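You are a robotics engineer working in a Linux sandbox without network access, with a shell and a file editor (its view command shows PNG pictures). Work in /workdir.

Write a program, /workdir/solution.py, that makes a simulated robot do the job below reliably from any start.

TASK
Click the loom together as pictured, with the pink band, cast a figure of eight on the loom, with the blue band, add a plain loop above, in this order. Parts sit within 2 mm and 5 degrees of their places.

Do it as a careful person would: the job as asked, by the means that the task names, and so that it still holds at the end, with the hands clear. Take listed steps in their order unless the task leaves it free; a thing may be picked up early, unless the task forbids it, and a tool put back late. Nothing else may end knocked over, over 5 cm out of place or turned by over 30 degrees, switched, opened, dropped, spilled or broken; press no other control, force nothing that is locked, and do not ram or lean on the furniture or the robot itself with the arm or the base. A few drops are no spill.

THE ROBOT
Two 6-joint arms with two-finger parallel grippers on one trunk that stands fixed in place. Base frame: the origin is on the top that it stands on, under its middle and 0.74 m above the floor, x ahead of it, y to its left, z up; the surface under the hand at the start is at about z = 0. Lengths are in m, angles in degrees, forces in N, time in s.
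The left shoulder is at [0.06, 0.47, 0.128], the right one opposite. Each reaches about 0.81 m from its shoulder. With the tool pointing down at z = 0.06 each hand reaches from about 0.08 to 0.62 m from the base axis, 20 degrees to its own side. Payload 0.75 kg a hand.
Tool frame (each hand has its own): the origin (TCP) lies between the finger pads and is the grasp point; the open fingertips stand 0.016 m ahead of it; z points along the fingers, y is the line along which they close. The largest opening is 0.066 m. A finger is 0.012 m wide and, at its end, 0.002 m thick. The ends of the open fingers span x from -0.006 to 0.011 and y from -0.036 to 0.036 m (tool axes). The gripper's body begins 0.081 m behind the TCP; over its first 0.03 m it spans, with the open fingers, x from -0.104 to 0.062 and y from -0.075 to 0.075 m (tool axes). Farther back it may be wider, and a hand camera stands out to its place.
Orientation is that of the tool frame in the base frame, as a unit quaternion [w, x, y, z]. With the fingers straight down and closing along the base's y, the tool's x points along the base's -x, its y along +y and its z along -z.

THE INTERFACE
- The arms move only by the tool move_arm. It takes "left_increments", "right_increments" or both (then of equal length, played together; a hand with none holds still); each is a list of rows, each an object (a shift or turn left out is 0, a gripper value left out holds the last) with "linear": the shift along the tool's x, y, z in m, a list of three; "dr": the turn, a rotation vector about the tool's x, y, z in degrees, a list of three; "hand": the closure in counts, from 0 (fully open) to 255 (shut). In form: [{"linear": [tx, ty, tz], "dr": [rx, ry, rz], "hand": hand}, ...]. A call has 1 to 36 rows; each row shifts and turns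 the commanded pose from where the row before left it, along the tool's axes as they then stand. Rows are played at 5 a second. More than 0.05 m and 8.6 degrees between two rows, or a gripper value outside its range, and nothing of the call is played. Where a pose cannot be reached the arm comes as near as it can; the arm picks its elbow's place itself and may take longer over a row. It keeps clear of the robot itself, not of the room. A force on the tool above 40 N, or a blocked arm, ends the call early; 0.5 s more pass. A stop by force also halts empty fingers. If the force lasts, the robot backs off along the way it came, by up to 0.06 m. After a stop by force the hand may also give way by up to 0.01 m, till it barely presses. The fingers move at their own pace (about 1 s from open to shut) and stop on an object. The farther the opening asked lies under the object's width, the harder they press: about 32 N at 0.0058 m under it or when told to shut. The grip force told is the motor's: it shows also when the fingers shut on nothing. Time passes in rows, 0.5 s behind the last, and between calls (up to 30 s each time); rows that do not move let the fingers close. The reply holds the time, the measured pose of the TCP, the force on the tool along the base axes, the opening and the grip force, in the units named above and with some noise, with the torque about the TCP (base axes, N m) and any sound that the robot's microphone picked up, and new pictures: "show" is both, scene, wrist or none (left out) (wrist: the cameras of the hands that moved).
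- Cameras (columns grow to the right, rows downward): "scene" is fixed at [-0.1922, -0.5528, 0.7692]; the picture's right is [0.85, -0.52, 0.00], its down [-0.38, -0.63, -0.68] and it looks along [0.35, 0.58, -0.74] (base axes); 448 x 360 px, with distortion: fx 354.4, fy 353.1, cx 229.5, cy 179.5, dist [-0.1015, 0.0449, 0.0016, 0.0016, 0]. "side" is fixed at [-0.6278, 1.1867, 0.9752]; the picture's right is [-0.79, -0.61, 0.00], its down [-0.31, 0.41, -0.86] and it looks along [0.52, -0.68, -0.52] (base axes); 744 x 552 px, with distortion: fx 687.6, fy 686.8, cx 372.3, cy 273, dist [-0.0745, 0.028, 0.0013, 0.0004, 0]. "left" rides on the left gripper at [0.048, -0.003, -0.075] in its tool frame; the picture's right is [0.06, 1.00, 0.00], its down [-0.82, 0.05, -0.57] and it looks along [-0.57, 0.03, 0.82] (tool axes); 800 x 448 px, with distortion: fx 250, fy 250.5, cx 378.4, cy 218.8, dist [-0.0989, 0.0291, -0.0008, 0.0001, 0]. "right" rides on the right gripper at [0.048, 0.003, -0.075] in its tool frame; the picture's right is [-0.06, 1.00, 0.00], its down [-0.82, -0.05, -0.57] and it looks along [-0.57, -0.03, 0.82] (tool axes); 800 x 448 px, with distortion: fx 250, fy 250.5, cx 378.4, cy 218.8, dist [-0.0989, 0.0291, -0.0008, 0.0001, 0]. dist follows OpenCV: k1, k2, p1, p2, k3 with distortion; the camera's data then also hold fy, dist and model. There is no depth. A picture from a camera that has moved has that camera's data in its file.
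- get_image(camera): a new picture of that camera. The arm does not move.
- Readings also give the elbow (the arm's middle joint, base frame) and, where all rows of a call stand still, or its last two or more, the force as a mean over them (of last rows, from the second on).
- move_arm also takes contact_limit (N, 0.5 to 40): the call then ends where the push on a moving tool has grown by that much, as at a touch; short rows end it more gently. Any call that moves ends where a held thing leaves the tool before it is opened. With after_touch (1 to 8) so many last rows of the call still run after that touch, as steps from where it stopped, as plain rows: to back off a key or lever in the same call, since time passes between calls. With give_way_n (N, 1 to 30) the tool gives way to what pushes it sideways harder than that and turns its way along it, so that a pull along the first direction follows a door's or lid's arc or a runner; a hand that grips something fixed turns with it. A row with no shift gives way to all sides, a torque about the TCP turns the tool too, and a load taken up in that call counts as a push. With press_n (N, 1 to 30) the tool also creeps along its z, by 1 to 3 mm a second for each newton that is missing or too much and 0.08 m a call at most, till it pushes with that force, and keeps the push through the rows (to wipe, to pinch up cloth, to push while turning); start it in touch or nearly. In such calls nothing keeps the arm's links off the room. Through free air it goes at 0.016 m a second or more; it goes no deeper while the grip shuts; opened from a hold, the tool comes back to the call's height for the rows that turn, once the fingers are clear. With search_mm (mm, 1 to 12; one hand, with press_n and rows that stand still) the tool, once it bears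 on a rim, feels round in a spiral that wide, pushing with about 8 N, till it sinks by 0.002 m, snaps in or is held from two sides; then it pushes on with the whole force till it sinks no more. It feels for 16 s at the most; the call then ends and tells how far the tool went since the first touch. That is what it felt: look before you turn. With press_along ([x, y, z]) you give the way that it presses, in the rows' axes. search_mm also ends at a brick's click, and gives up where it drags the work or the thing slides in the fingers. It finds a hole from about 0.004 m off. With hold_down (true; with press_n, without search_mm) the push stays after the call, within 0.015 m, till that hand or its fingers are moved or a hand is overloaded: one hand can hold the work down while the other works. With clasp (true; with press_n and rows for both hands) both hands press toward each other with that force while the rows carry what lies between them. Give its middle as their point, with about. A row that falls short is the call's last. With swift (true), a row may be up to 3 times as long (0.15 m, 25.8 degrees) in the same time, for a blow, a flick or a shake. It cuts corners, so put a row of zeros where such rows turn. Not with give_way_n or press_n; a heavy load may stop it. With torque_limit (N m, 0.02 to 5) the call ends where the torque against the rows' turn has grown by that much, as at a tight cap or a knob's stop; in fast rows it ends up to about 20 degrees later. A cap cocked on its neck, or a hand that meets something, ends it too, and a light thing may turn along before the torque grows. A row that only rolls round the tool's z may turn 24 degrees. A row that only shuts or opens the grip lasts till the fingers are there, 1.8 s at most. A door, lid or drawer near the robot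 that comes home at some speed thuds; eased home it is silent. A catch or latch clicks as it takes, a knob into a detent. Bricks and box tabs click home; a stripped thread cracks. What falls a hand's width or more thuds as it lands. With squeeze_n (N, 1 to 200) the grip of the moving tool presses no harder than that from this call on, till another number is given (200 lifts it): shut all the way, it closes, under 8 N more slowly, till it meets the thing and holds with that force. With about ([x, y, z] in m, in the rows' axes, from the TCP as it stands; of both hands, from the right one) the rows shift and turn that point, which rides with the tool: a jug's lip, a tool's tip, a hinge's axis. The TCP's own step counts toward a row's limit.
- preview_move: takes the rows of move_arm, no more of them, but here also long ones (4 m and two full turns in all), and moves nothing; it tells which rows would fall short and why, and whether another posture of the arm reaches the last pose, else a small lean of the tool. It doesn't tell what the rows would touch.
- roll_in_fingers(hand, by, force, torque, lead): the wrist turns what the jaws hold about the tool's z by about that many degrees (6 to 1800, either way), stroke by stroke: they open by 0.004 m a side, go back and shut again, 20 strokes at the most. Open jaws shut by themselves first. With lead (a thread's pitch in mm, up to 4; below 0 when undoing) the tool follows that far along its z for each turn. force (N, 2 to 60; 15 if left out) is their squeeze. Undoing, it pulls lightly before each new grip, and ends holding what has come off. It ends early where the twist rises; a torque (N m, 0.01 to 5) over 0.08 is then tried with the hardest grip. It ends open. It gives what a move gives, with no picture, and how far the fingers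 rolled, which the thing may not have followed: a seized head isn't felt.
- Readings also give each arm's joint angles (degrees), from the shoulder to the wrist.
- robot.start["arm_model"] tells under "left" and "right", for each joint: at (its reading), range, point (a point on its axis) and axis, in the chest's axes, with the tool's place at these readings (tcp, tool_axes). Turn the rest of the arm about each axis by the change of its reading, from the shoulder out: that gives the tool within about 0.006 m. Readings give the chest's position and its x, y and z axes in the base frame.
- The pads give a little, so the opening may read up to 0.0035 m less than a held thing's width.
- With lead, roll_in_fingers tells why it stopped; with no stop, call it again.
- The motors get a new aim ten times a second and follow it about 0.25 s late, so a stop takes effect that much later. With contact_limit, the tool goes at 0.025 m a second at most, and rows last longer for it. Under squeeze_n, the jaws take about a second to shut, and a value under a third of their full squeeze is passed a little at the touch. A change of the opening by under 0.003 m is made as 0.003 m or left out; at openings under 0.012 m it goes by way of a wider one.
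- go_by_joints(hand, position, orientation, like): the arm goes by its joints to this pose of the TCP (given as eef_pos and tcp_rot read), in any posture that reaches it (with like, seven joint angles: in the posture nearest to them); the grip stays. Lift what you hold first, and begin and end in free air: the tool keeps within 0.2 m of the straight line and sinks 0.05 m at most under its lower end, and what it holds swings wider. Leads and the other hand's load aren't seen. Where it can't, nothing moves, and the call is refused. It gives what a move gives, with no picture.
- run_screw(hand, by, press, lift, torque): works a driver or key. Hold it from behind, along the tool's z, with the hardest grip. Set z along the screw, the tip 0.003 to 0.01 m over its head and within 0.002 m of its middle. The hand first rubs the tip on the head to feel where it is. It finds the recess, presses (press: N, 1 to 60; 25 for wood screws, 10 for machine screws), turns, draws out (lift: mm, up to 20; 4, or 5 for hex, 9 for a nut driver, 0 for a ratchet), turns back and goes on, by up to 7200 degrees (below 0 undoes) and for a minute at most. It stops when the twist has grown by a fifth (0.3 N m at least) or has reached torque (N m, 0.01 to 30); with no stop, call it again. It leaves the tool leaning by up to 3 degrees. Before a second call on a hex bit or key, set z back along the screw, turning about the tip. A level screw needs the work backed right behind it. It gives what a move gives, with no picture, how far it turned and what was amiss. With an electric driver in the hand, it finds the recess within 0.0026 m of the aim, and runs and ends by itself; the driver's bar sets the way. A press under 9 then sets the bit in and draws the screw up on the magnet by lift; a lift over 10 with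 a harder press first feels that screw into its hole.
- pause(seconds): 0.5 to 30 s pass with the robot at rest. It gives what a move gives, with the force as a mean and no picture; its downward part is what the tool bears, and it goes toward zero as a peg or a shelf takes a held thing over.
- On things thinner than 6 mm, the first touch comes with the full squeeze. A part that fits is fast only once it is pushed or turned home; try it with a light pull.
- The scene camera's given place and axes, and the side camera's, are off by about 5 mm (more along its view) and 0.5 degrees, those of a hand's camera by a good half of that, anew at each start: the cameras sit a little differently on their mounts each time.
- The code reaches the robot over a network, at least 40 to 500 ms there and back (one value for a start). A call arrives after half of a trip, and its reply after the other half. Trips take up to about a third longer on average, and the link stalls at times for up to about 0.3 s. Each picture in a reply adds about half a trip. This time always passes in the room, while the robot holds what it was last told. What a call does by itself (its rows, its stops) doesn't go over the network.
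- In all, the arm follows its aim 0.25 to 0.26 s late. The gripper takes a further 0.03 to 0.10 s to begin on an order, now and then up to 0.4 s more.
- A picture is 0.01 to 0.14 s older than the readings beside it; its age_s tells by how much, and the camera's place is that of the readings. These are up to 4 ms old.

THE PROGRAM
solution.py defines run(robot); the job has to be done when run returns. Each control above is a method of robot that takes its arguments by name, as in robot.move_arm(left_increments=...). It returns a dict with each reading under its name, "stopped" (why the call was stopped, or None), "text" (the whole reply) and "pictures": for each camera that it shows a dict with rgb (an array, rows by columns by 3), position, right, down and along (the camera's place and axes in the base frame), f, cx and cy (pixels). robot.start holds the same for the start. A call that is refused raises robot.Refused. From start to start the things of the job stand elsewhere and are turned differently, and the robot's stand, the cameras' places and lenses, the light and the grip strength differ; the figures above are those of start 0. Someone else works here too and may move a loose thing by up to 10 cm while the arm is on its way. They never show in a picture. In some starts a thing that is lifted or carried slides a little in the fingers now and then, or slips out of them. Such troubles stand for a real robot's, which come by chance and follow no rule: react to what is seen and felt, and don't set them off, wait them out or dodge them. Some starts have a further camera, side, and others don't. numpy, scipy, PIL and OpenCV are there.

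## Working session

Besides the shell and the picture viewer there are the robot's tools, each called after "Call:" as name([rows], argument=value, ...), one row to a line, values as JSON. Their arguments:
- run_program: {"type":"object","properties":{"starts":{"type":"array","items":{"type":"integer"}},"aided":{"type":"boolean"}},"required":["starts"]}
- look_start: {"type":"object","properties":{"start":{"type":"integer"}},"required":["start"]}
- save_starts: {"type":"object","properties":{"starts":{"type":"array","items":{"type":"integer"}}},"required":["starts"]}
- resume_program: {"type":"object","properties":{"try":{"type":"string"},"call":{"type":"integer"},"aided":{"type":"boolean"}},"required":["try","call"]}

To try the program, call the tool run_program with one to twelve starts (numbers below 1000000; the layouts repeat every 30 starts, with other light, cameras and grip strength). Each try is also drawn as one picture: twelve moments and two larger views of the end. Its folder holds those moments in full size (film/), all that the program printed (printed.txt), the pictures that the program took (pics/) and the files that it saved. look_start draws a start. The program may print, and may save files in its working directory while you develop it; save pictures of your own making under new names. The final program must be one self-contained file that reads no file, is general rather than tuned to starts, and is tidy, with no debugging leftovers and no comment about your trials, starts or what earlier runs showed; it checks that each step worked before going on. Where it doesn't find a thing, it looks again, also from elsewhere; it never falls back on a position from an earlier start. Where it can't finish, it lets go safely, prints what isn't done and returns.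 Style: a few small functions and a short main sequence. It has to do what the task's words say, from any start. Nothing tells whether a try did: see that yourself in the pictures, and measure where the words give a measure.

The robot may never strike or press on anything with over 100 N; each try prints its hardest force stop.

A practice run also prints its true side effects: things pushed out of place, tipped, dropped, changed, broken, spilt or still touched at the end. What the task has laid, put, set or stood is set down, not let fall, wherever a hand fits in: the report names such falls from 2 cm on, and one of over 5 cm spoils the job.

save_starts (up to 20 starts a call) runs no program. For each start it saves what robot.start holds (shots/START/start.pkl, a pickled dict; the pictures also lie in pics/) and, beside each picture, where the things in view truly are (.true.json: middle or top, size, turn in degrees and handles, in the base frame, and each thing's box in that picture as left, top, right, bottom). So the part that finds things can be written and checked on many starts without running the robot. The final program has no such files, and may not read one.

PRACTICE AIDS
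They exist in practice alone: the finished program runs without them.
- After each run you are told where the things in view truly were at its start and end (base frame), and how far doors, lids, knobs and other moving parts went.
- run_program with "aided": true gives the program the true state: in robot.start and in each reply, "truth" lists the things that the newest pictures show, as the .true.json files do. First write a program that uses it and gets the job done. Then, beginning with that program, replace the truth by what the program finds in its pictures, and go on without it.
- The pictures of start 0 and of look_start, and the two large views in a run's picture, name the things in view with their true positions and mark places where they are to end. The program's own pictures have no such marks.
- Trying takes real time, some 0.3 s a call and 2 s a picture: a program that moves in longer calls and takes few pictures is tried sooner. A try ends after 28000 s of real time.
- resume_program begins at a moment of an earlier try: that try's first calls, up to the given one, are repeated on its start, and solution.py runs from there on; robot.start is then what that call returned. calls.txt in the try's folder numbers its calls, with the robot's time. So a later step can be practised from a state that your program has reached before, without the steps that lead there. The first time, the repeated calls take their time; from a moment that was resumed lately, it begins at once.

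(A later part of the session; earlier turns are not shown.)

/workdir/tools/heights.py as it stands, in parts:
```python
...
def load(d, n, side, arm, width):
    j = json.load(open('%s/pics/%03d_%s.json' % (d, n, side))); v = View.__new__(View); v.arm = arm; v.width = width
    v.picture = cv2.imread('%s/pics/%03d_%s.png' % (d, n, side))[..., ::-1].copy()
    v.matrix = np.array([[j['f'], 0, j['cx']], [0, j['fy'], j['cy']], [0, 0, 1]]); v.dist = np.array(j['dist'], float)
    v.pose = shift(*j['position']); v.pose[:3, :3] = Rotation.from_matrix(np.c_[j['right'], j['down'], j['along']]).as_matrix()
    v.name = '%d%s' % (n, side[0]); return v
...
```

```bash
cd /workdir; cat > /tmp/l167.py <<'E'
import pickle,numpy as np
np.set_printoptions(precision=3,suppress=True,linewidth=200)
L=pickle.load(open('runs/086_start167/log.pkl','rb'))
C=L['calls']
print(str(C[268])[:1500])
print(L['extra'].keys())
for i in range(258,335):
    c=C[i]
    print(i, str(c)[:330])
E
python /tmp/l167.py; ls src_dev dev | head -80; cat tools/build.py
```

```text
('move_arm', {'right_increments': [{'linear': [-0.005526702725341004, -0.005061884352741131, 0.009000465292266363], 'dr': [-0.4184811117114403, 2.101712756897209, 2.6252474351391926], 'hand': 0}, {'linear': [-0.002307734704500075, -0.012055659887793169, 0.004000720000446767], 'dr': [-0.7163234121223477, 0.8304390538191908, 4.522790321874282]}, {'linear': [-0.0025804608512682847, -0.012189522699509903, 0.003857060752108621], 'dr': [-0.7619129017810294, 0.8028144558772614, 4.533170121012634]}, {'linear': [-0.0028579436659324498, -0.012311930636412505, 0.003706345890509166], 'dr': [-0.8081653499210812, 0.7763736616873249, 4.542402836055989]}, {'linear': [-0.0031397848518925353, -0.012422621583427162, 0.0035487539447171534], 'dr': [-0.855050511195662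, 0.7511693072931592, 4.550487759892888]}, {'linear': [-0.0034255738183929796, -0.012521349438343266, 0.003384468658731099], 'dr': [-0.9025359196590516, 0.7272532034205975, 4.5574251886188355]}, {'linear': [-0.00371488832381911, -0.012607884791841939, 0.0032136788607528555], 'dr': [-0.950586903559218, 0.7046762391985472, 4.563216452066733]}, {'linear': [-0.004007295135616873, -0.012682015499630994, 0.0030365782994279944], 'dr': [-0.9991665997378504, 0.6834882798085856, 4.567863912238217]}, {'linear': [-0.0043023507172553765, -0.012743547228017682, 0.002853365475730396], 'dr': [-1.0482359724379227, 0.6637380640419143, 4.57137096063301]}, {'linear': [-0.004599601941142506, -0.012792303971625618, 0.002664243470621941], 'dr': [-1.09775383
dict_keys(['sights', 'troubles', 'A'])
258 ('preview_move', {'left_increments': [{'linear': [0.001193478849676688, -0.09852420158002037, -0.037760506345920986], 'dr': [3.972596045393596, -3.1441118374051973, -47.61582599380721]}, {'linear': [0.04865868083921887, -0.08323321040453834, -0.03326400890093134], 'dr': [4.761538455203466, -0.3902474497427928, -47.78168718571853
259 ('preview_move', {'left_increments': [{'linear': [0.0004973211358554053, -0.0004029156936031803, -0.0012362647346191198], 'dr': [-0.04231449289721744, 0.06891791321483999, -0.09658642030454503]}, {'linear': [0.0004964833941103197, -0.00040273822975596743, -0.0012361927628957714], 'dr': [-0.04233483492927836, 0.06892181197881125,
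260 ('move_arm', {'left_increments': [{'linear': [0.006212362405602162, -0.01978537980632935, -0.017837067730656228], 'dr': [0.07544009238079454, -0.022731157655433366, -4.028824811051453], 'hand': 0}, {'linear': [0.0033915705639914473, -0.030570888857895145, -0.010973691936613739], 'dr': [0.9683123959003946, -1.2296480071229228, -6
261 ('move_arm', {'left_increments': [{'linear': [-0.006647198327405179, -0.003087951745037412, 0.0026622026388389286], 'dr': [-0.09303481452578076, 0.2908615503494603, -0.5950986395931698]}, {'linear': [-0.013688017860220697, -0.0074472992195568685, 0.005311818597592541], 'dr': [-0.07539956321009739, 0.403340282681878, -1.262059733
262 ('move_arm', {'left_increments': [{}], 'show': 'wrist'}, {'stopped': None, 'text': "t: 500.6\nleft_eef_pos: [0.0591, 0.1187, 0.109]\nleft_tcp_rot: [0.01, 0.872, 0.488, 0.015]\nleft_wrist_force: [0.1, 4.1, -0.5]\nleft_mean force: [0.45, 3.64, -1.2]\nleft_wrist_torque: [-0.06, 0.03, 0.03]\nleft_width: 0.0661\nleft_finger_force: 0.
263 ('preview_move', {'right_increments': [{'linear': [-0.012284853788044281, 0.039866843877969904, 0.009937005188020459], 'dr': [-0.024023765804198967, -0.010919147738726346, -0.038779113899136734]}, {'linear': [-0.0037598833918982555, 0.04404284166875466, 0.010835760311038417], 'dr': [-0.0056126532494183805, -0.008858896037299762,
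264 ('preview_move', {'left_increments': [{'linear': [0.08810288826917836, 0.06787379905148203, -0.0291606809200088], 'dr': [0.45258269335413237, 0.47557888766941986, -24.16604851604224]}, {'linear': [0.07844359785319696, 0.06843567954873161, -0.02668977770605374], 'dr': [0.40108141951923576, 0.48321151743620394, -24.14164927487016]
265 ('move_arm', {'left_increments': [{'linear': [0.012527503446067567, 0.008177235331513256, -0.009749365053033587], 'dr': [-0.3232509753652712, -0.6565142307172073, -2.8493896928553375]}, {'linear': [0.01592652324784019, 0.01651217024754961, -0.005874206944834828], 'dr': [0.02857056467526459, 0.14990789534461774, -4.90305383123960
266 ('move_arm', {'left_increments': [{'linear': [0.0024126495821122917, 0.008299525962096266, -0.010415776679760846], 'dr': [-0.866239275580404, -1.072751456181266, -3.376438604803311]}, {'linear': [0.0073147949408967905, 0.011810057390992834, -0.005255140015864551], 'dr': [-0.3419949353563721, -0.10527016993586628, -4.544836515119
267 ('preview_move', {'right_increments': [{'linear': [0.005656781770631836, -0.10167357943208527, 0.03466989286805483], 'dr': [-6.219859027219767, 6.129091604101705, 37.87725104395884]}, {'linear': [-0.01291110555526187, -0.1119253061670396, 0.026124010668679254], 'dr': [-9.720347299628271, 4.719710415199483, 38.1653623664154]}, {'
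268 ('move_arm', {'right_increments': [{'linear': [-0.005526702725341004, -0.005061884352741131, 0.009000465292266363], 'dr': [-0.4184811117114403, 2.101712756897209, 2.6252474351391926], 'hand': 0}, {'linear': [-0.002307734704500075, -0.012055659887793169, 0.004000720000446767], 'dr': [-0.7163234121223477, 0.8304390538191908, 4.522
269 ('preview_move', {'right_increments': [{'linear': [0.03104995641329067, 0.07422295027748582, 0.020441378224653195], 'dr': [7.033534697975181, -0.709597979848854, -12.762147120344778]}, {'linear': [0.04201062187565219, 0.074268333336802, 0.015917154089642283], 'dr': [5.60800640023468, -2.151221203792722, -13.151604534976887]}, {'
270 ('preview_move', {'right_increments': [{'linear': [0.003945625966668809, -0.04579417528039186, 0.009268103666567717], 'dr': [3.2444597426258075, -6.774516185719146, 15.763239089804085]}, {'linear': [-0.0016002424728508435, -0.04387299211070049, 0.012635157842022515], 'dr': [2.6033992462288547, -6.909818553723754, 15.166838819026
271 ('move_arm', {'right_increments': [{'linear': [0.002728665348670334, -0.012671845592875276, 0.0005306318455767234], 'dr': [0.8056472389615786, -2.4377506837365117, 4.290991248832723], 'hand': 0}, {'linear': [0.00022958213033141828, -0.011634974233332722, 0.002578078029316644], 'dr': [0.8343129836098983, -1.7290088201270766, 4.01
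272 ('move_arm', {'right_increments': [{'linear': [-0.002624471308136367, -0.009342042906268777, 0.00456720665978709], 'dr': [0.5064045097833221, -1.7918320219590516, 3.2960915956638845]}, {'linear': [-0.004848832308010698, -0.017869055547070134, 0.008914067930826053], 'dr': [0.7588238725980457, -3.5410647947507234, 6.51092187337966
273 ('move_arm', {'right_increments': [{}], 'show': 'wrist'}, {'stopped': None, 'text': "t: 523.6\nleft_eef_pos: [0.2677, 0.4705, 0.2404]\nleft_tcp_rot: [-0.003, 0.006, 1.0, 0.012]\nleft_wrist_force: [0.1, -0.7, -0.6]\nleft_mean force: [-0.1, -0.01, -0.35]\nleft_wrist_torque: [-0.01, 0.02, 0.03]\nleft_width: 0.0661\nleft_finger_forc
274 ('preview_move', {'right_increments': [{'linear': [0.0580836948367216, 0.0764697914529835, -0.04155877384658296], 'dr': [-8.39230349940605, 4.226534082081016, -26.026596397569072]}, {'linear': [0.07304224318793434, 0.07733104826247533, -0.039667347969744304], 'dr': [-6.764638407776125, 4.049444142070226, -26.89815810708965]}, {'
275 ('preview_move', {'right_increments': [{'linear': [1.827865276404772e-05, 0.00019479637749375556, 0.00022889373762282478], 'dr': [0.09437125791219758, 0.08776583759515828, -0.07451016083311852]}, {'linear': [1.8141967580154184e-05, 0.0001952084192383685, 0.00022970228896246336], 'dr': [0.09433646345065311, 0.0878111631538984, -0
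276 ('move_arm', {'right_increments': [{'linear': [-0.004261206794418382, 0.0027468520417636144, 0.002690459043428614], 'dr': [1.0273972795946176, 1.4783348509738172, -1.2365171994722979], 'hand': 0}, {'linear': [-0.00803413130939884, 0.0005295166120320438, 0.0010203533484920597], 'dr': [0.23128398193943775, 1.3096112981877865, -1.2
277 ('move_arm', {'right_increments': [{'linear': [-0.001826159552409723, -0.007261138581837134, -0.0016827018676985744], 'dr': [0.11499581528956956, -0.7881689946264573, -0.25469929107790296]}, {'linear': [-0.0030341289361167645, -0.014985622211457411, -0.0031950417764992495], 'dr': [0.32824223730352675, -1.520810557911435, -0.5263
278 ('move_arm', {'right_increments': [{}], 'show': 'wrist'}, {'stopped': None, 'text': "t: 532.8\nleft_eef_pos: [0.2678, 0.4707, 0.2405]\nleft_tcp_rot: [-0.003, 0.005, 1.0, 0.012]\nleft_wrist_force: [0.0, -0.4, 0.0]\nleft_mean force: [0.27, -0.23, -0.22]\nleft_wrist_torque: [0.0, 0.02, -0.01]\nleft_width: 0.0661\nleft_finger_force:
279 ('preview_move', {'left_increments': [{'linear': [-0.013943468664869507, -0.03917187135371525, 0.009628703402075584], 'dr': [-0.0014086118096118337, -0.20216808781609036, 0.17254720985062727]}, {'linear': [-0.005710540814011733, -0.04370971020475933, 0.010467431543819933], 'dr': [0.032830854208847765, -0.2046439456360952, 0.1751
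280 ('preview_move', {'right_increments': [{'linear': [-0.042515039195343496, 0.1983904673936971, -0.013695775747928227], 'dr': [-10.313650551390857, 4.593236144028968, -23.894224088896873]}, {'linear': [-0.012023353290055216, 0.18425150625742992, -0.014396193288292732], 'dr': [-6.883423303280192, 6.075293720822287, -23.771286833219
281 ('move_arm', {'right_increments': [{'linear': [-0.010136919884020323, 0.012408947157447295, -0.011001229452064457], 'dr': [0.30343658845352117, -1.0064679025880527, -1.8646655939676673]}, {'linear': [-0.010704306123443308, 0.02256891054726677, 0.0003275558373762588], 'dr': [-1.4430009571639562, 0.3903807380114187, -2.76859424324
282 ('preview_move', {'right_increments': [{'linear': [-0.011858126520288281, 0.21807496747975552, 0.006557760977769687], 'dr': [-7.3356761788595595, 5.898630598698118, -21.339012527244915]}, {'linear': [0.04417338153428596, 0.20523843812685366, 0.004140176507281134], 'dr': [-3.5638425521178663, 6.615954427443582, -21.49248391169984
283 ('preview_move', {'right_increments': [{'linear': [-0.011858126520288281, 0.21807496747975552, 0.006557760977769687], 'dr': [-7.3356761788595595, 5.898630598698118, -21.339012527244915]}, {'linear': [0.04417338153428596, 0.20523843812685366, 0.004140176507281134], 'dr': [-3.5638425521178663, 6.615954427443582, -21.49248391169984
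284 ('preview_move', {'right_increments': [{'linear': [-0.011858126520288281, 0.21807496747975552, 0.006557760977769687], 'dr': [-7.3356761788595595, 5.898630598698118, -21.339012527244915]}, {'linear': [0.04417338153428596, 0.20523843812685366, 0.004140176507281134], 'dr': [-3.5638425521178663, 6.615954427443582, -21.49248391169984
285 ('preview_move', {'right_increments': [{'linear': [-2.553688746009808e-05, 5.86476058273e-06, -0.00010403435162374686], 'dr': [0.00019586276285862394, 7.154810914156041e-05, 0.00022396075189266542]}, {'linear': [-2.5502038499269908e-05, 5.8777173613522304e-06, -0.00010405065013553705], 'dr': [0.00019796321708927372, 7.2766630913
286 ('move_arm', {'right_increments': [{'linear': [-0.0027459853946084634, 0.013651929711258878, -0.0027965987394531974], 'dr': [-0.4128958727723937, -0.16523356109750623, -1.251141472403323], 'hand': 0}, {'linear': [-0.006138760666731247, 0.02337544744828189, 0.002967611235219769], 'dr': [-1.2973103566227995, 0.4580575473293788, -2
287 ('preview_move', {'right_increments': [{'linear': [0.02192638218730314, 0.2065251148841706, 0.008458533668000201], 'dr': [-5.240930925089696, 6.652988291973424, -22.94479395258454]}, {'linear': [0.0664151078273969, 0.1898581721403962, 0.005533669823245107], 'dr': [-2.0069155021892584, 6.456507818454599, -23.055506402928224]}, {'
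288 ('preview_move', {'right_increments': [{'linear': [-1.1102230246251565e-16, 2.7755575615628914e-17, -2.7755575615628914e-17], 'dr': [2.353162631887605e-15, -1.0186286945109611e-14, -3.2280751183332716e-16]}, {'linear': [0.0, 0.0, 8.326672684688674e-17], 'dr': [-4.998676478401603e-16, 3.0430199518294685e-15, 9.46106527774382e-16]
289 ('move_arm', {'right_increments': [{'linear': [-0.004856449904220406, 0.011643137684937103, -0.005660955034256735], 'dr': [0.04964662429169967, -0.7330970401623587, -1.191368026966703], 'hand': 0}, {'linear': [-0.003554674681478298, 0.021697650525739184, 0.002126049129370318], 'dr': [-0.7462288489098491, 0.6457801527579307, -1.9
290 ('preview_move', {'left_increments': [{'linear': [-0.013943468664869507, -0.03917187135371525, 0.009628703402075584], 'dr': [-0.0014086118096118337, -0.20216808781609036, 0.17254720985062727]}, {'linear': [-0.005710540814011733, -0.04370971020475933, 0.010467431543819933], 'dr': [0.032830854208847765, -0.2046439456360952, 0.1751
291 ('preview_move', {'right_increments': [{'linear': [0.02574321534277868, 0.14684252881149468, -0.011367128007218213], 'dr': [-3.3545122601538306, 4.926628340730017, -24.32591993017275]}, {'linear': [0.03195728560227873, 0.13464060923564047, -0.01317758052566767], 'dr': [-1.8367447404018507, 4.484278407000061, -24.16913609764358]}
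292 ('move_arm', {'right_increments': [{'linear': [-0.0029039114342698236, 0.01163945826682694, -0.007099367703170592], 'dr': [0.032938420405321404, -0.7540835416365261, -1.8280027985738199]}, {'linear': [-0.0005254826143935576, 0.021207091210585616, -0.000809591480156819], 'dr': [-0.6052583590427593, 0.6724679953373491, -3.31942845
293 ('preview_move', {'right_increments': [{'linear': [0.0546604175987383, 0.18455060602911544, 0.006202736680506103], 'dr': [-2.5731331025976023, 5.44047767232684, -24.839196295324598]}, {'linear': [0.08692456798927206, 0.16756713264205364, 0.0036844941445376977], 'dr': [-0.5789367343962162, 4.734816425851533, -24.894631047405845]}
294 ('preview_move', {'right_increments': [{'linear': [0.0, 5.551115123125783e-17, 1.3877787807814457e-17], 'dr': [1.347229075606823e-15, -4.668911887494122e-16, 6.273965927035703e-16]}, {'linear': [1.1102230246251565e-16, 0.0, 1.3877787807814457e-17], 'dr': [2.0812648816385104e-15, 3.107471757670935e-15, 7.464037950083406e-16]}, {'
295 ('move_arm', {'right_increments': [{'linear': [-0.001624131620323932, 0.010906984084169125, -0.0006493357519730299], 'dr': [-0.11207660773284467, 0.11567625408360442, -2.1843892571305843], 'hand': 0}, {'linear': [-0.0002270495015315177, 0.021446765660371403, -0.003754193782297667], 'dr': [-0.29754352359142877, -0.381882626915826
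296 ('preview_move', {'left_increments': [{'linear': [-0.013943468664869507, -0.03917187135371525, 0.009628703402075584], 'dr': [-0.0014086118096118337, -0.20216808781609036, 0.17254720985062727]}, {'linear': [-0.005710540814011733, -0.04370971020475933, 0.010467431543819933], 'dr': [0.032830854208847765, -0.2046439456360952, 0.1751
297 ('preview_move', {'right_increments': [{'linear': [0.048541293540829145, 0.12678179925133137, -0.011958350510653741], 'dr': [-1.2716635977989055, 3.7666850853862797, -25.954875357713405]}, {'linear': [0.04748654819015974, 0.1181152995612392, -0.013401349706601298], 'dr': [-0.5146111410242815, 3.1823926605994366, -25.822684889627
298 ('move_arm', {'right_increments': [{'linear': [9.783928983764234e-06, 0.011249689143887076, -0.007244316533191998], 'dr': [-0.03675209560739325, -0.8657204979911356, -2.2854585686887723]}, {'linear': [0.0033893243700194864, 0.020105298751626755, -0.0013125887076304507], 'dr': [-0.3000265071758166, 0.570405255661185, -3.466772668
299 ('preview_move', {'left_increments': [{'linear': [-0.013943468664869507, -0.03917187135371525, 0.009628703402075584], 'dr': [-0.0014086118096118337, -0.20216808781609036, 0.17254720985062727]}, {'linear': [-0.005710540814011733, -0.04370971020475933, 0.010467431543819933], 'dr': [0.032830854208847765, -0.2046439456360952, 0.1751
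300 ('preview_move', {'right_increments': [{'linear': [0.055828150083858996, 0.11388624722897689, -0.011799487832623912], 'dr': [-0.3487882038086307, 2.738050898138459, -26.550087432243814]}, {'linear': [0.05215184757522151, 0.10785193129254073, -0.012961612247308879], 'dr': [0.05135573770037009, 2.234464942229602, -26.4422286851655
301 ('move_arm', {'right_increments': [{'linear': [0.0013085191940186425, 0.010227114069965793, -0.007217131347551656], 'dr': [-0.07853477581592666, -0.9539653995664327, -2.175741131050291]}, {'linear': [0.004895065531592913, 0.018271054761716365, -0.0014777998383203317], 'dr': [-0.14565686254253357, 0.4238019479337082, -3.819145606
302 ('preview_move', {'right_increments': [{'linear': [0.0898447750939878, 0.1437855327069772, 0.004056876706031096], 'dr': [0.17530684244851247, 2.705089311162214, -27.199858558824857]}, {'linear': [0.10769667491381707, 0.13102450336786925, 0.0023276864725565727], 'dr': [0.7017288494640306, 2.0016440064298653, -27.206548096042066]}
303 ('preview_move', {'right_increments': [{'linear': [0.0, -5.551115123125783e-17, -4.163336342344337e-17], 'dr': [-1.626352444554401e-16, -6.944643193237725e-15, 9.699687467063178e-15]}, {'linear': [1.1102230246251565e-16, -1.6653345369377348e-16, 2.7755575615628914e-17], 'dr': [3.0141214037960207e-15, 9.628239826468624e-15, 7.259
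304 ('move_arm', {'right_increments': [{'linear': [0.0014108449214165208, 0.009907400617552353, -0.0014010886657842697], 'dr': [0.015698924486776313, -0.08393890853441888, -2.6383047586442485], 'hand': 0}, {'linear': [0.00484308143824197, 0.01809750833638668, 0.005541650960025818], 'dr': [0.18699290230413818, 1.263989631504257, -4.4
305 ('preview_move', {'left_increments': [{'linear': [-0.013943468664869507, -0.03917187135371525, 0.009628703402075584], 'dr': [-0.0014086118096118337, -0.20216808781609036, 0.17254720985062727]}, {'linear': [-0.005710540814011733, -0.04370971020475933, 0.010467431543819933], 'dr': [0.032830854208847765, -0.2046439456360952, 0.1751
306 ('preview_move', {'right_increments': [{'linear': [0.07446896838518163, 0.09160432758596504, -0.012951608493377703], 'dr': [0.2806762086878354, 1.6554576432796955, -28.282754609059445]}, {'linear': [0.0659775522737095, 0.09067913202344863, -0.01359394617721163], 'dr': [0.3828037476215673, 1.2991037957728864, -28.205725349122346]
307 ('move_arm', {'right_increments': [{'linear': [0.0038096173491020124, 0.009203677857663295, -0.007346161482013891], 'dr': [-0.30718369157505376, -0.9917789015213314, -2.594278208393076]}, {'linear': [0.008766547030704563, 0.016422588707560526, -0.0018921091231894477], 'dr': [-0.03628126538265093, 0.2930599286900921, -4.342048508
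308 ('preview_move', {'right_increments': [{'linear': [0.11184178464793065, 0.11431402122132217, 0.0007962576848100367], 'dr': [0.3394595533425731, 1.315193507502199, -28.838543411772644]}, {'linear': [0.12174157473990721, 0.10532242439019573, -8.02643068919251e-05], 'dr': [0.5048077253533634, 0.9002144102508554, -28.838329206982166
309 ('preview_move', {'right_increments': [{'linear': [-5.998090829328895e-05, 0.0001267662119277535, -0.00283508369914795], 'dr': [0.001226844695947588, -0.0009207026993005141, 0.006817300567883993]}, {'linear': [-3.514555040667888e-05, 0.00011349200673149706, -0.002840725943122735], 'dr': [0.001402196483204328, -0.0010111642530130
310 ('move_arm', {'right_increments': [{'linear': [0.000758718291592464, 0.002738979465382263, -0.020563975993088873], 'dr': [-0.5614477857968212, -1.0253461281239493, -0.5595441689133085], 'hand': 0}, {'linear': [0.007480099541195495, 0.016391616520244123, 0.009823564467688256], 'dr': [0.9480542928617485, 1.790106691648171, -4.7712
311 ('preview_move', {'right_increments': [{'linear': [0.12040074489079317, 0.09781786370266532, 0.001335246736409057], 'dr': [0.5667438079900285, 0.13392898316074361, -29.709758595941448]}, {'linear': [0.1271670245723247, 0.09149081231123457, 0.0006858198730808895], 'dr': [0.5036586226634409, -0.060017534068613584, -29.709447531201
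312 ('preview_move', {'right_increments': [{'linear': [-1.6653345369377348e-16, 2.220446049250313e-16, -5.551115123125783e-17], 'dr': [-3.682994750662646e-15, -7.047932352198579e-15, 7.03449953667165e-15]}, {'linear': [1.1102230246251565e-16, 0.0, 5.551115123125783e-17], 'dr': [3.9699454110546595e-15, 5.077425820529067e-15, 5.524850
313 ('move_arm', {'right_increments': [{'linear': [0.003738814563089221, 0.009408799199013718, 0.0028121947477617315], 'dr': [0.36964922184584154, 0.499560781096499, -1.3826334406119571], 'hand': 0}, {'linear': [0.010777594782095279, 0.014479889423542502, 0.00016833836648252887], 'dr': [0.17223478728596062, -0.08170029084919325, -2.
314 ('preview_move', {'left_increments': [{'linear': [-0.013943468664869507, -0.03917187135371525, 0.009628703402075584], 'dr': [-0.0014086118096118337, -0.20216808781609036, 0.17254720985062727]}, {'linear': [-0.005710540814011733, -0.04370971020475933, 0.010467431543819933], 'dr': [0.032830854208847765, -0.2046439456360952, 0.1751
315 ('preview_move', {'right_increments': [{'linear': [0.08535430947148664, 0.06087805492776166, -0.014590071873746335], 'dr': [-0.0011463529976010296, -0.479203764068013, -30.06339170143951]}, {'linear': [0.07476554747940356, 0.06733933431526778, -0.0140750126463286], 'dr': [0.044194188979596205, -0.46337828296892375, -30.065023881
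316 ('move_arm', {'right_increments': [{'linear': [0.006313852619416638, 0.006829596333602472, -0.007482884618879915], 'dr': [-0.7388874009966909, -0.9692824548591081, -2.7728989533076174]}, {'linear': [0.012148271227600704, 0.012580283053411412, -0.0024775847081240088], 'dr': [-0.06292820952121296, -0.0342436458611425, -4.918259380
317 ('preview_move', {'left_increments': [{'linear': [-0.013943468664869507, -0.03917187135371525, 0.009628703402075584], 'dr': [-0.0014086118096118337, -0.20216808781609036, 0.17254720985062727]}, {'linear': [-0.005710540814011733, -0.04370971020475933, 0.010467431543819933], 'dr': [0.032830854208847765, -0.2046439456360952, 0.1751
318 ('preview_move', {'right_increments': [{'linear': [0.08076007181970812, 0.05171895411878302, -0.014771226258505576], 'dr': [-0.5629269851452553, -0.7890912017934035, -29.68973312877116]}, {'linear': [0.07095643159498699, 0.05962072694329962, -0.013850666755780228], 'dr': [-0.4229294543643102, -0.734611690796304, -29.721899512839
319 ('move_arm', {'right_increments': [{'linear': [0.0065674695137252215, 0.0059418199921146275, -0.007442716524287796], 'dr': [-0.8520343481107238, -0.9541026335282301, -2.891576490055343]}, {'linear': [0.012900363949756577, 0.011901979603720636, -0.0027034576992122084], 'dr': [-0.25379672200629505, -0.007928687786902337, -5.206405
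320 ('preview_move', {'right_increments': [{'linear': [0.11504201538743192, 0.06681938032733514, -0.0030271607439288917], 'dr': [-1.010931117210037, -1.2483967183562172, -29.695335882842787]}, {'linear': [0.11953313771103447, 0.0666853764123953, -0.0020512291210358635], 'dr': [-0.9064509841425867, -1.0147235452138879, -29.6947337363
321 ('preview_move', {'right_increments': [{'linear': [-5.551115123125783e-17, 0.0, 8.326672684688674e-17], 'dr': [4.536962370033577e-15, 4.1038659683672616e-15, 6.9529119619127345e-15]}, {'linear': [1.1102230246251565e-16, 0.0, 0.0], 'dr': [-1.6338531204518144e-16, 2.660958233964441e-16, -9.101115806957647e-15]}, {'linear': [0.0, 1
322 ('move_arm', {'right_increments': [{'linear': [0.004632012110253603, 0.008729490171499932, 0.0019896320692693037], 'dr': [0.32112738448728656, 0.19103507801980524, -2.5522771375612425], 'hand': 0}, {'linear': [0.012710646791879165, 0.012207516370326243, -0.0005127792454809599], 'dr': [-0.18665251282130849, -0.10563300293732868, 
323 ('preview_move', {'left_increments': [{'linear': [-0.013943468664869507, -0.03917187135371525, 0.009628703402075584], 'dr': [-0.0014086118096118337, -0.20216808781609036, 0.17254720985062727]}, {'linear': [-0.005710540814011733, -0.04370971020475933, 0.010467431543819933], 'dr': [0.032830854208847765, -0.2046439456360952, 0.1751
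324 ('preview_move', {'right_increments': [{'linear': [0.07600747464265356, 0.034032315286994685, -0.014597344970334936], 'dr': [-1.2330144014880993, -1.0864495530169578, -29.697108220992217]}, {'linear': [0.06759082164825614, 0.04502678254951592, -0.01337342596288002], 'dr': [-0.9671053204232888, -1.0410927228762274, -29.7598751912
325 ('move_arm', {'right_increments': [{'linear': [0.007265436553923144, 0.004278055042758577, -0.007317509004616141], 'dr': [-1.1507670968889536, -0.7169129634236553, -3.0252050270404474]}, {'linear': [0.013235544444666125, 0.008715363408077326, -0.0028319676026535567], 'dr': [-0.2901674039537486, -0.14019983555283488, -5.586421018
326 ('preview_move', {'right_increments': [{'linear': [0.10748197948112931, 0.05231196394685389, -0.0033295761183217976], 'dr': [-1.7264075246926434, -1.1906010216937568, -28.92723674231568]}, {'linear': [0.11138576865683125, 0.05481957742401122, -0.0018486393693557257], 'dr': [-1.4778880202370537, -0.9383037956225904, -28.917587558
327 ('preview_move', {'right_increments': [{'linear': [0.0, 0.0, 5.551115123125783e-17], 'dr': [2.990980389527468e-15, 2.1386870724032172e-15, 7.658489413151258e-15]}, {'linear': [5.551115123125783e-17, 0.0, 0.0], 'dr': [-5.5499214199449066e-15, -3.4701319856863018e-15, -2.7821979145631727e-15]}, {'linear': [1.1102230246251565e-16, 
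328 ('move_arm', {'right_increments': [{'linear': [0.006869006743810413, -0.00023307582246334668, -0.002107929507033146], 'dr': [-0.574613124338669, -0.9359493155925763, -5.310009153183089], 'hand': 0}, {'linear': [0.00538429228070661, 0.0019544109246649732, -9.742938050462391e-05], 'dr': [-0.006693985831549566, -0.4525148027250997,
329 ('preview_move', {'right_increments': [{'linear': [0.0869870914183054, 0.06924360802899548, -0.007829238715712922], 'dr': [-2.612263986733787, -1.1517788782933625, -26.04615231493805]}, {'linear': [0.09384161940937086, 0.06949212939453014, -0.005561532255347973], 'dr': [-2.2200720518431125, -0.7718998158209877, -26.0398762023094
330 ('preview_move', {'right_increments': [{'linear': [0.10029466123633435, 0.073146018915965, 0.014355673362952792], 'dr': [-6.092962680229592, 2.467058923419871, -12.384995807190233]}, {'linear': [0.11977192711976292, 0.03680110051718072, 0.023087577178317997], 'dr': [-3.3700201276408057, 5.336149162356901, -11.186852006843607]}, 
331 ('move_arm', {'right_increments': [{'linear': [0.006560748255716897, 0.008174343316653399, 0.006499516599047794], 'dr': [0.336113623460827, 0.8599886125325463, -0.9949966274502461], 'hand': 0}, {'linear': [0.012098256239620353, 0.013323713586002817, 0.0022814658606673532], 'dr': [-0.9439707923118603, 0.12299706283086109, -1.8375
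332 ('move_arm', {'right_increments': [{'linear': [0.009175842333843609, -0.002828849184277976, -0.00711085421173599], 'dr': [-1.5473691268897773, 1.4799326822184071, -0.9849934448221385]}, {'linear': [0.012529338736811169, -0.008021554854422241, 0.0016886613010154983], 'dr': [0.17249481759741905, 1.159087954000339, -1.0307666351872
333 ('move_arm', {'right_increments': [{}], 'show': 'wrist'}, {'stopped': None, 'text': "t: 600.6\nleft_eef_pos: [0.2681, 0.471, 0.2406]\nleft_tcp_rot: [-0.003, 0.005, 1.0, 0.012]\nleft_wrist_force: [0.5, -0.7, -0.6]\nleft_mean force: [-0.06, 0.23, 0.03]\nleft_wrist_torque: [0.0, 0.01, 0.01]\nleft_width: 0.0661\nleft_finger_force: 0
334 ('preview_move', {'right_increments': [{'linear': [0.007038748642262005, 0.006889535798451696, -0.016255154221067436], 'dr': [1.3515450242335008, -3.020436418734989, -17.12078977388211]}, {'linear': [0.001606426268683181, 0.008199208034306071, -0.018386363463846533], 'dr': [1.7812687465659245, -3.2083315529951237, -16.5669012390
dev:
final_056.py
final_064.py
final_067.py
final_076.py
hooks.py
m1.py
m10.py
m11.py
m12.py
m13.py
m14.py
m15.py
m16.py
m17.py
m18.py
m19.py
m2.py
m20.py
m21.py
m22.py
m23.py
m24.py
m25.py
m26.py
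m27.py
m28.py
m3.py
m4.py
m5.py
m6.py
m7.py
m8.py
m9.py
import sys,glob,re,base64,zlib
# build.py final | build.py dev [mainfile] [checkpoint.pkl]
mode=sys.argv[1]
parts=sorted(glob.glob('/workdir/src/*.py'))
main=sys.argv[2] if len(sys.argv)>2 and sys.argv[2]!='-' else None
s=''.join(open(p).read() for p in parts)
if mode=='final':
    s=''.join(l for l in s.splitlines(True) if '#DBG' not in l)
    s=re.sub(r'\n{4,}','\n\n\n',s).rstrip()+'\n'
else:
    if main: s+='\n'+open(main).read()
    s+=open('/workdir/dev/hooks.py').read()
    if len(sys.argv)>3:
        s+="\nSTATE=%r\nBASE_CALL=%d\n"%(base64.b64encode(zlib.compress(open(sys.argv[3],'rb').read())).decode(),int(re.findall(r'ck_(\d+)',sys.argv[3])[0]))
    else: s+="\nSTATE=None\nBASE_CALL=0\n"
import dis,builtins
code=compile(s,'solution.py','exec'); G={}; exec(code,G)
def walk(c):
    for i in dis.get_instructions(c):
        if i.opname=='LOAD_GLOBAL' and i.argval not in G and not hasattr(builtins,i.argval) and i.argval!='SPY': print('UNDEFINED',i.argval,c.co_name)
    for k in c.co_consts:
        if hasattr(k,'co_code'): walk(k)
walk(code)
open('/workdir/solution.py' if mode!='lib' else '/workdir/tools/lib.py','w').write(s)ls: cannot access 'src_dev': No such file or directory
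```

```bash
cd /workdir; cat > /tmp/l167.py <<'E'
import pickle,numpy as np
np.set_printoptions(precision=3,suppress=True,linewidth=200)
L=pickle.load(open('runs/086_start167/log.pkl','rb'))
C=L['calls']
for i in range(262,334):
    c=C[i]
    if c[0]=='move_arm' and 'right_increments' in c[1]:
        r=c[2]
        print(i+1,len(c[1]['right_increments']), r['right_eef_pos'], r['right_joint angles'], r['right_elbow'], r['right_wrist_force'], (r['stopped'] or '')[:60])
E
python /tmp/l167.py; cat dev/hooks.py | head -90
```

```text
269 36 [0.2124, -0.6495, 0.1777] [-58.9, -13.8, 0.0, 116.4, 10.9, 91.2, 10.0] [0.053, -0.4581, 0.434] [0.0, 1.0, 0.6] stopped in row 19 (right hand): the force on the tool passed
272 12 [0.0824, -0.6571, 0.1365] [-76.1, -31.8, 0.0, 137.2, -7.0, 73.2, 41.7] [0.034, -0.3662, 0.414] [0.6, -3.0, 1.1] 
273 6 [0.0127, -0.6375, 0.1109] [-86.4, -43.7, 0.0, 150.9, -19.2, 61.6, 62.7] [0.0502, -0.3059, 0.3862] [1.0, -2.8, 0.7] 
274 1 [0.0124, -0.6374, 0.1107] [-86.5, -43.7, 0.0, 151.0, -19.2, 61.5, 62.7] [0.0502, -0.3059, 0.3862] [1.5, -3.8, 1.1] 
277 19 [-0.2088, -0.668, 0.1102] [-148.5, -7.4, 0.0, 123.1, 10.4, 52.6, -30.5] [0.0432, -0.481, 0.4329] [3.2, 0.7, -0.7] 
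278 7 [-0.2752, -0.6306, 0.1109] [-161.3, -2.0, 0.0, 117.9, 16.7, 50.5, -49.5] [0.0139, -0.4861, 0.4299] [3.5, 1.0, 0.0] 
279 1 [-0.2756, -0.6304, 0.1111] [-161.3, -2.0, 0.0, 117.8, 16.7, 50.5, -49.6] [0.0132, -0.4861, 0.4299] [3.7, 0.6, -0.4] 
282 36 [-0.1838, -0.713, 0.1315] [-141.0, -6.4, 0.0, 117.5, 11.7, 58.7, -35.7] [0.0401, -0.486, 0.4331] [-0.9, -1.2, 0.6] stopped in row 11 (right hand): the arm was blocked (hand on
287 36 [-0.1645, -0.7136, 0.1338] [-138.5, -8.0, 0.0, 118.5, 11.2, 60.8, -25.4] [0.047, -0.4819, 0.4331] [0.3, 0.4, 0.1] stopped in row 6 (right hand): the arm was blocked (hand on 
290 36 [-0.1555, -0.7131, 0.1373] [-136.8, -9.0, 0.0, 118.7, 9.7, 62.2, -18.9] [0.0512, -0.4781, 0.4339] [0.6, 0.7, 0.8] stopped in row 4 (right hand): the force on the tool passed 
293 35 [-0.1385, -0.7109, 0.1451] [-134.1, -10.7, 0.0, 118.6, 7.8, 65.7, -10.5] [0.0581, -0.4719, 0.434] [-0.4, 0.5, 0.0] stopped in row 6 (right hand): the arm was blocked (hand on 
296 36 [-0.1286, -0.7107, 0.1477] [-132.1, -11.5, 0.0, 118.6, 6.6, 67.3, -4.3] [0.0609, -0.4689, 0.4339] [-0.7, 0.5, 0.6] stopped in row 6 (right hand): the arm was blocked (hand on 
299 33 [-0.11, -0.7079, 0.1564] [-128.7, -13.2, 0.0, 118.4, 4.8, 71.1, 3.1] [0.0673, -0.4621, 0.434] [-0.1, 0.6, 0.0] stopped in row 6 (right hand): the arm was blocked (hand on 
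302 33 [-0.0936, -0.7089, 0.1615] [-125.4, -14.3, 0.0, 118.3, 3.9, 73.4, 11.0] [0.0701, -0.4571, 0.4328] [0.6, -0.5, 1.2] stopped in row 5 (right hand): the arm was blocked (hand on 
305 36 [-0.0858, -0.713, 0.1626] [-122.9, -14.3, 0.0, 118.1, 3.0, 73.9, 18.4] [0.0691, -0.456, 0.4329] [2.5, 4.2, 0.4] stopped in row 5 (right hand): the arm was blocked (hand on 
308 31 [-0.0664, -0.7149, 0.1681] [-118.6, -15.5, 0.0, 118.1, 1.8, 75.9, 26.5] [0.0711, -0.45, 0.433] [0.0, 1.0, 0.5] stopped in row 5 (right hand): the arm was blocked (hand on 
311 36 [-0.0527, -0.7167, 0.1773] [-115.1, -15.5, 0.0, 116.3, 0.8, 79.4, 34.6] [0.07, -0.449, 0.4328] [0.4, -0.7, -0.5] stopped in row 5 (right hand): the arm was blocked (hand on 
314 36 [-0.0514, -0.7136, 0.1791] [-113.9, -15.9, 0.0, 116.2, -0.9, 80.4, 38.1] [0.0701, -0.4469, 0.433] [0.8, 0.6, -0.3] stopped in row 4 (right hand): the force on the tool passed 
317 29 [-0.0249, -0.7133, 0.1885] [-107.4, -17.9, 0.0, 116.3, -2.5, 82.7, 43.3] [0.0711, -0.436, 0.4321] [1.1, -0.3, 1.3] stopped in row 6 (right hand): the arm was blocked (hand on 
320 27 [0.0075, -0.7119, 0.197] [-100.0, -19.7, 0.0, 116.3, -2.9, 85.0, 50.2] [0.068, -0.4251, 0.4311] [-0.8, -0.6, 0.6] stopped in row 5 (right hand): the arm was blocked (hand on 
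323 36 [0.0185, -0.7121, 0.1973] [-96.3, -19.7, 0.0, 116.3, -4.2, 85.7, 54.8] [0.065, -0.4251, 0.4311] [2.0, 3.1, 1.4] stopped in row 4 (right hand): the force on the tool passed 
326 25 [0.0532, -0.7062, 0.2085] [-88.1, -22.1, 0.0, 116.0, -4.2, 87.8, 58.1] [0.0579, -0.4132, 0.4281] [0.2, 0.6, -0.8] stopped in row 6 (right hand): the arm was blocked (hand on 
329 36 [0.0677, -0.6926, 0.2084] [-82.3, -25.5, 0.0, 118.8, -6.4, 87.4, 49.7] [0.05, -0.396, 0.4252] [0.6, 2.0, -1.4] stopped in row 7 (right hand): the arm was blocked; the comm
332 33 [0.2489, -0.2914, 0.0937] [32.9, -17.7, 0.0, 136.9, 17.1, 53.6, 109.1] [0.0308, -0.4888, 0.4321] [0.1, -0.9, 1.8] 
333 7 [0.1984, -0.2409, 0.0875] [47.6, -17.5, 0.0, 138.8, 20.4, 48.7, 116.1] [0.0371, -0.4949, 0.4319] [-0.6, -0.5, 2.5] 
334 1 [0.198, -0.2409, 0.0871] [47.5, -17.5, 0.0, 138.8, 20.6, 48.7, 116.0] [0.038, -0.4949, 0.4321] [0.2, 1.0, 1.9] 

# ================= dev hooks
import pickle, time, copy, traceback, base64
np.set_printoptions(precision=2, suppress=True, linewidth=200)
MOST = [30, 9000]; VAR = [0.25, 0.5, 0.5]; TRACE = []; VIEWS = []; CALLS = []; EXTRA = {}; TRUTH = []
def say(*a):
    with open('dbg.txt', 'a') as f: print(*a, file=f)
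def trouble_seen(scene, arm, trouble):
    print('TROUBLE', SPY.n + BASE_CALL, trouble, 'w=%.4f' % arm.width); say('TROUBLE', SPY.n + BASE_CALL, trouble, arm.width, arm.pose[:3, 3] / MM, arm.reply['text'][-300:] if arm.reply['stopped'] else '')
    checkpoint(scene, 'trouble'); EXTRA['troubles'] = EXTRA.get('troubles', 0) + 1
    if EXTRA['troubles'] > MOST[0]: raise SystemExit('too many troubles')
class Spy:
    def __init__(s, r): s.r = r; s.start = r.start; s.Refused = r.Refused; s.n = 0; s.pics = {}; s.t = 0
    def __getattr__(s, k):
        f = getattr(s.r, k)
        def g(**kw):
            if s.t > MOST[1]: raise SystemExit('too long')
            o = f(**kw); s.n += 1; s.t = o.get('t', s.t)
            if 'truth' in o: s.truth = o['truth']; TRUTH.append((s.n, o['truth']))
            for c in o.get('pictures', {}): s.pics[c] = s.pics.get(c, 0) + 1
            CALLS.append((k, kw, {a: b for a, b in o.items() if a not in ('pictures',)}))
            if o.get('stopped') or 'sound' in o.get('text', '') or 'heard' in o.get('text', ''):
                say('   [call %d t=%s]' % (s.n + BASE_CALL, s.t), o.get('stopped'), [l for l in o['text'].split('\n') if 'sound' in l or 'heard' in l])
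            return o
        return g
def note_view(v):
    v.name = '%s%d' % (v.arm.side[0], SPY.pics[v.arm.side]); v.call = SPY.n
    VIEWS.append(v)
    if len(VIEWS) > 34: [VIEWS[-5].__dict__.pop(k, 0) for k in ('grain', 'free', 'last', 'sparkle')]
def note_calibration(scene, sights, views):
    EXTRA['sights'] = [(v.name, own, seen, w) for v, own, seen, w in sights]
def arm_state(a): return {k: v for k, v in a.__dict__.items() if k not in ('robot', 'reply', 'open_view')}
def scene_state(sc): return dict(arms=[arm_state(a) for a in sc.arms], rest={k: v for k, v in sc.__dict__.items() if k not in ('robot', 'arms', 'casting')})
def pack(st):
    r = st['rest']; r.pop('heights'); r['failed'] = []; r['fixed'] = np.float16(r['fixed'])
    for k in ('loose', 'seated'): r[k] = [(type(p).__name__, p.__dict__) for p in r[k]]
    return st
def unpack(r):
    r['fixed'] = r['heights'] = np.float64(r['fixed'])
    for k in ('loose', 'seated'):
        L = []
        for n, d in r[k]:
            p = globals()[n].__new__(globals()[n]); p.__dict__.update(d); L.append(p)
        r[k] = L
    return r
def checkpoint(sc, name):
    say('  ck', name, SPY.n + BASE_CALL)
    pickle.dump(pack(scene_state(sc)), open('ck_%d.pkl' % (SPY.n + BASE_CALL), 'wb'))
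def restore(robot):
    import zlib
    st = pickle.loads(zlib.decompress(base64.b64decode(STATE)))
    sc = Scene.__new__(Scene); sc.robot = robot; sc.__dict__.update(unpack(st['rest'])); sc.arms = []
    for d in st['arms']:
        a = Arm.__new__(Arm); a.__dict__.update(d); [a.__dict__.setdefault(*kv) for kv in (('driven', np.ones(6, bool)), ('sense', np.zeros(6)), ('slack', SLACK), ('snapped', False), ('load', NOTHING))]; a.robot = robot; a.reply = robot.start; sc.arms.append(a); a.open_view = View(a, robot.get_image(camera=a.side)['pictures'][a.side]); a.open_view.width = FULL_OPEN
    sc.casting = None; sc.map_parts(); sc.__dict__.setdefault('failed', []); sc.__dict__.setdefault('done', len(sc.seated))
    return sc
_run = globals().get("run")
def run(robot):
    global SPY
    SPY = Spy(robot); t0 = time.process_time()
    if STATE:
        g = globals(); cls = Scene
        def make(r):
            g['Scene'] = cls; sc = restore(r); cls.prepare = lambda s: []; return sc
        if not globals().get('OWN_RESTORE'): g['Scene'] = make
    try: _run(SPY)
    except BaseException as e: say(traceback.format_exc()); print('CRASH', repr(e)[:150])
    vs = [dict({k: x for k, x in v.__dict__.items() if k not in ('picture', 'arm', 'free', 'last', 'grain', 'sparkle') and not k.startswith('_')}, arm=arm_state(v.arm)) for v in VIEWS]
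    pickle.dump(dict(trace=TRACE, views=vs, calls=CALLS, extra=EXTRA, truth=TRUTH), open('log.pkl', 'wb'))
    print('cpu %.0f calls %d t %.0f' % (time.process_time() - t0, SPY.n, SPY.t))
```

```bash
cd /workdir; cat > /tmp/rng.py <<'E'
import pickle,numpy as np,glob,json,re
np.set_printoptions(precision=3,suppress=True,linewidth=200)
P={}
for d in sorted(glob.glob('shots/*')):
    for f in glob.glob(d+'/pics/*.true.json')+glob.glob(d+'/*.true.json'):
        t=json.load(open(f))
        if isinstance(t,dict): t=t.get('things',t)
        for o in t:
            if o['name'] in('peg bar','cross piece'):
                p=o.get('middle',o.get('top'))
                P[(d,o['name'],round(p[0],3),round(p[1],3))]=p
for n in('peg bar','cross piece'):
    A=np.array([p for k,p in P.items() if k[1]==n]); print(n,len(A),A.min(0),A.max(0))
    print(' far', A[np.argsort(-abs(A[:,1]))[:10],:2].tolist())
    print(' back', A[np.argsort(A[:,0])[:10],:2].tolist())
for d in sorted(glob.glob('runs/08[56]_start*')):
    L=pickle.load(open(d+'/log.pkl','rb'))
    J={s:np.array([c[2][s+'_joint angles'] for c in L['calls'] if s+'_joint angles' in c[2]]) for s in('left','right')}
    tr=[t for t in L['trace'] if t[0]=='travel']
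    worst=sorted((min(t[2][2:-2] or [99]),t[1]) for t in tr)[:4]
    print(d[5:],[ (J[s][:,0].min(),J[s][:,0].max()) for s in J], worst, sum(bool(c[2].get('stopped')) for c in L['calls']))
E
python /tmp/rng.py | sed 's/np.float64//g'
```

```text
Traceback (most recent call last):
  File "/tmp/rng.py", line 11, in <module>
    P[(d,o['name'],round(p[0],3),round(p[1],3))]=p
                         ~^^^
TypeError: 'NoneType' object is not subscriptable
```

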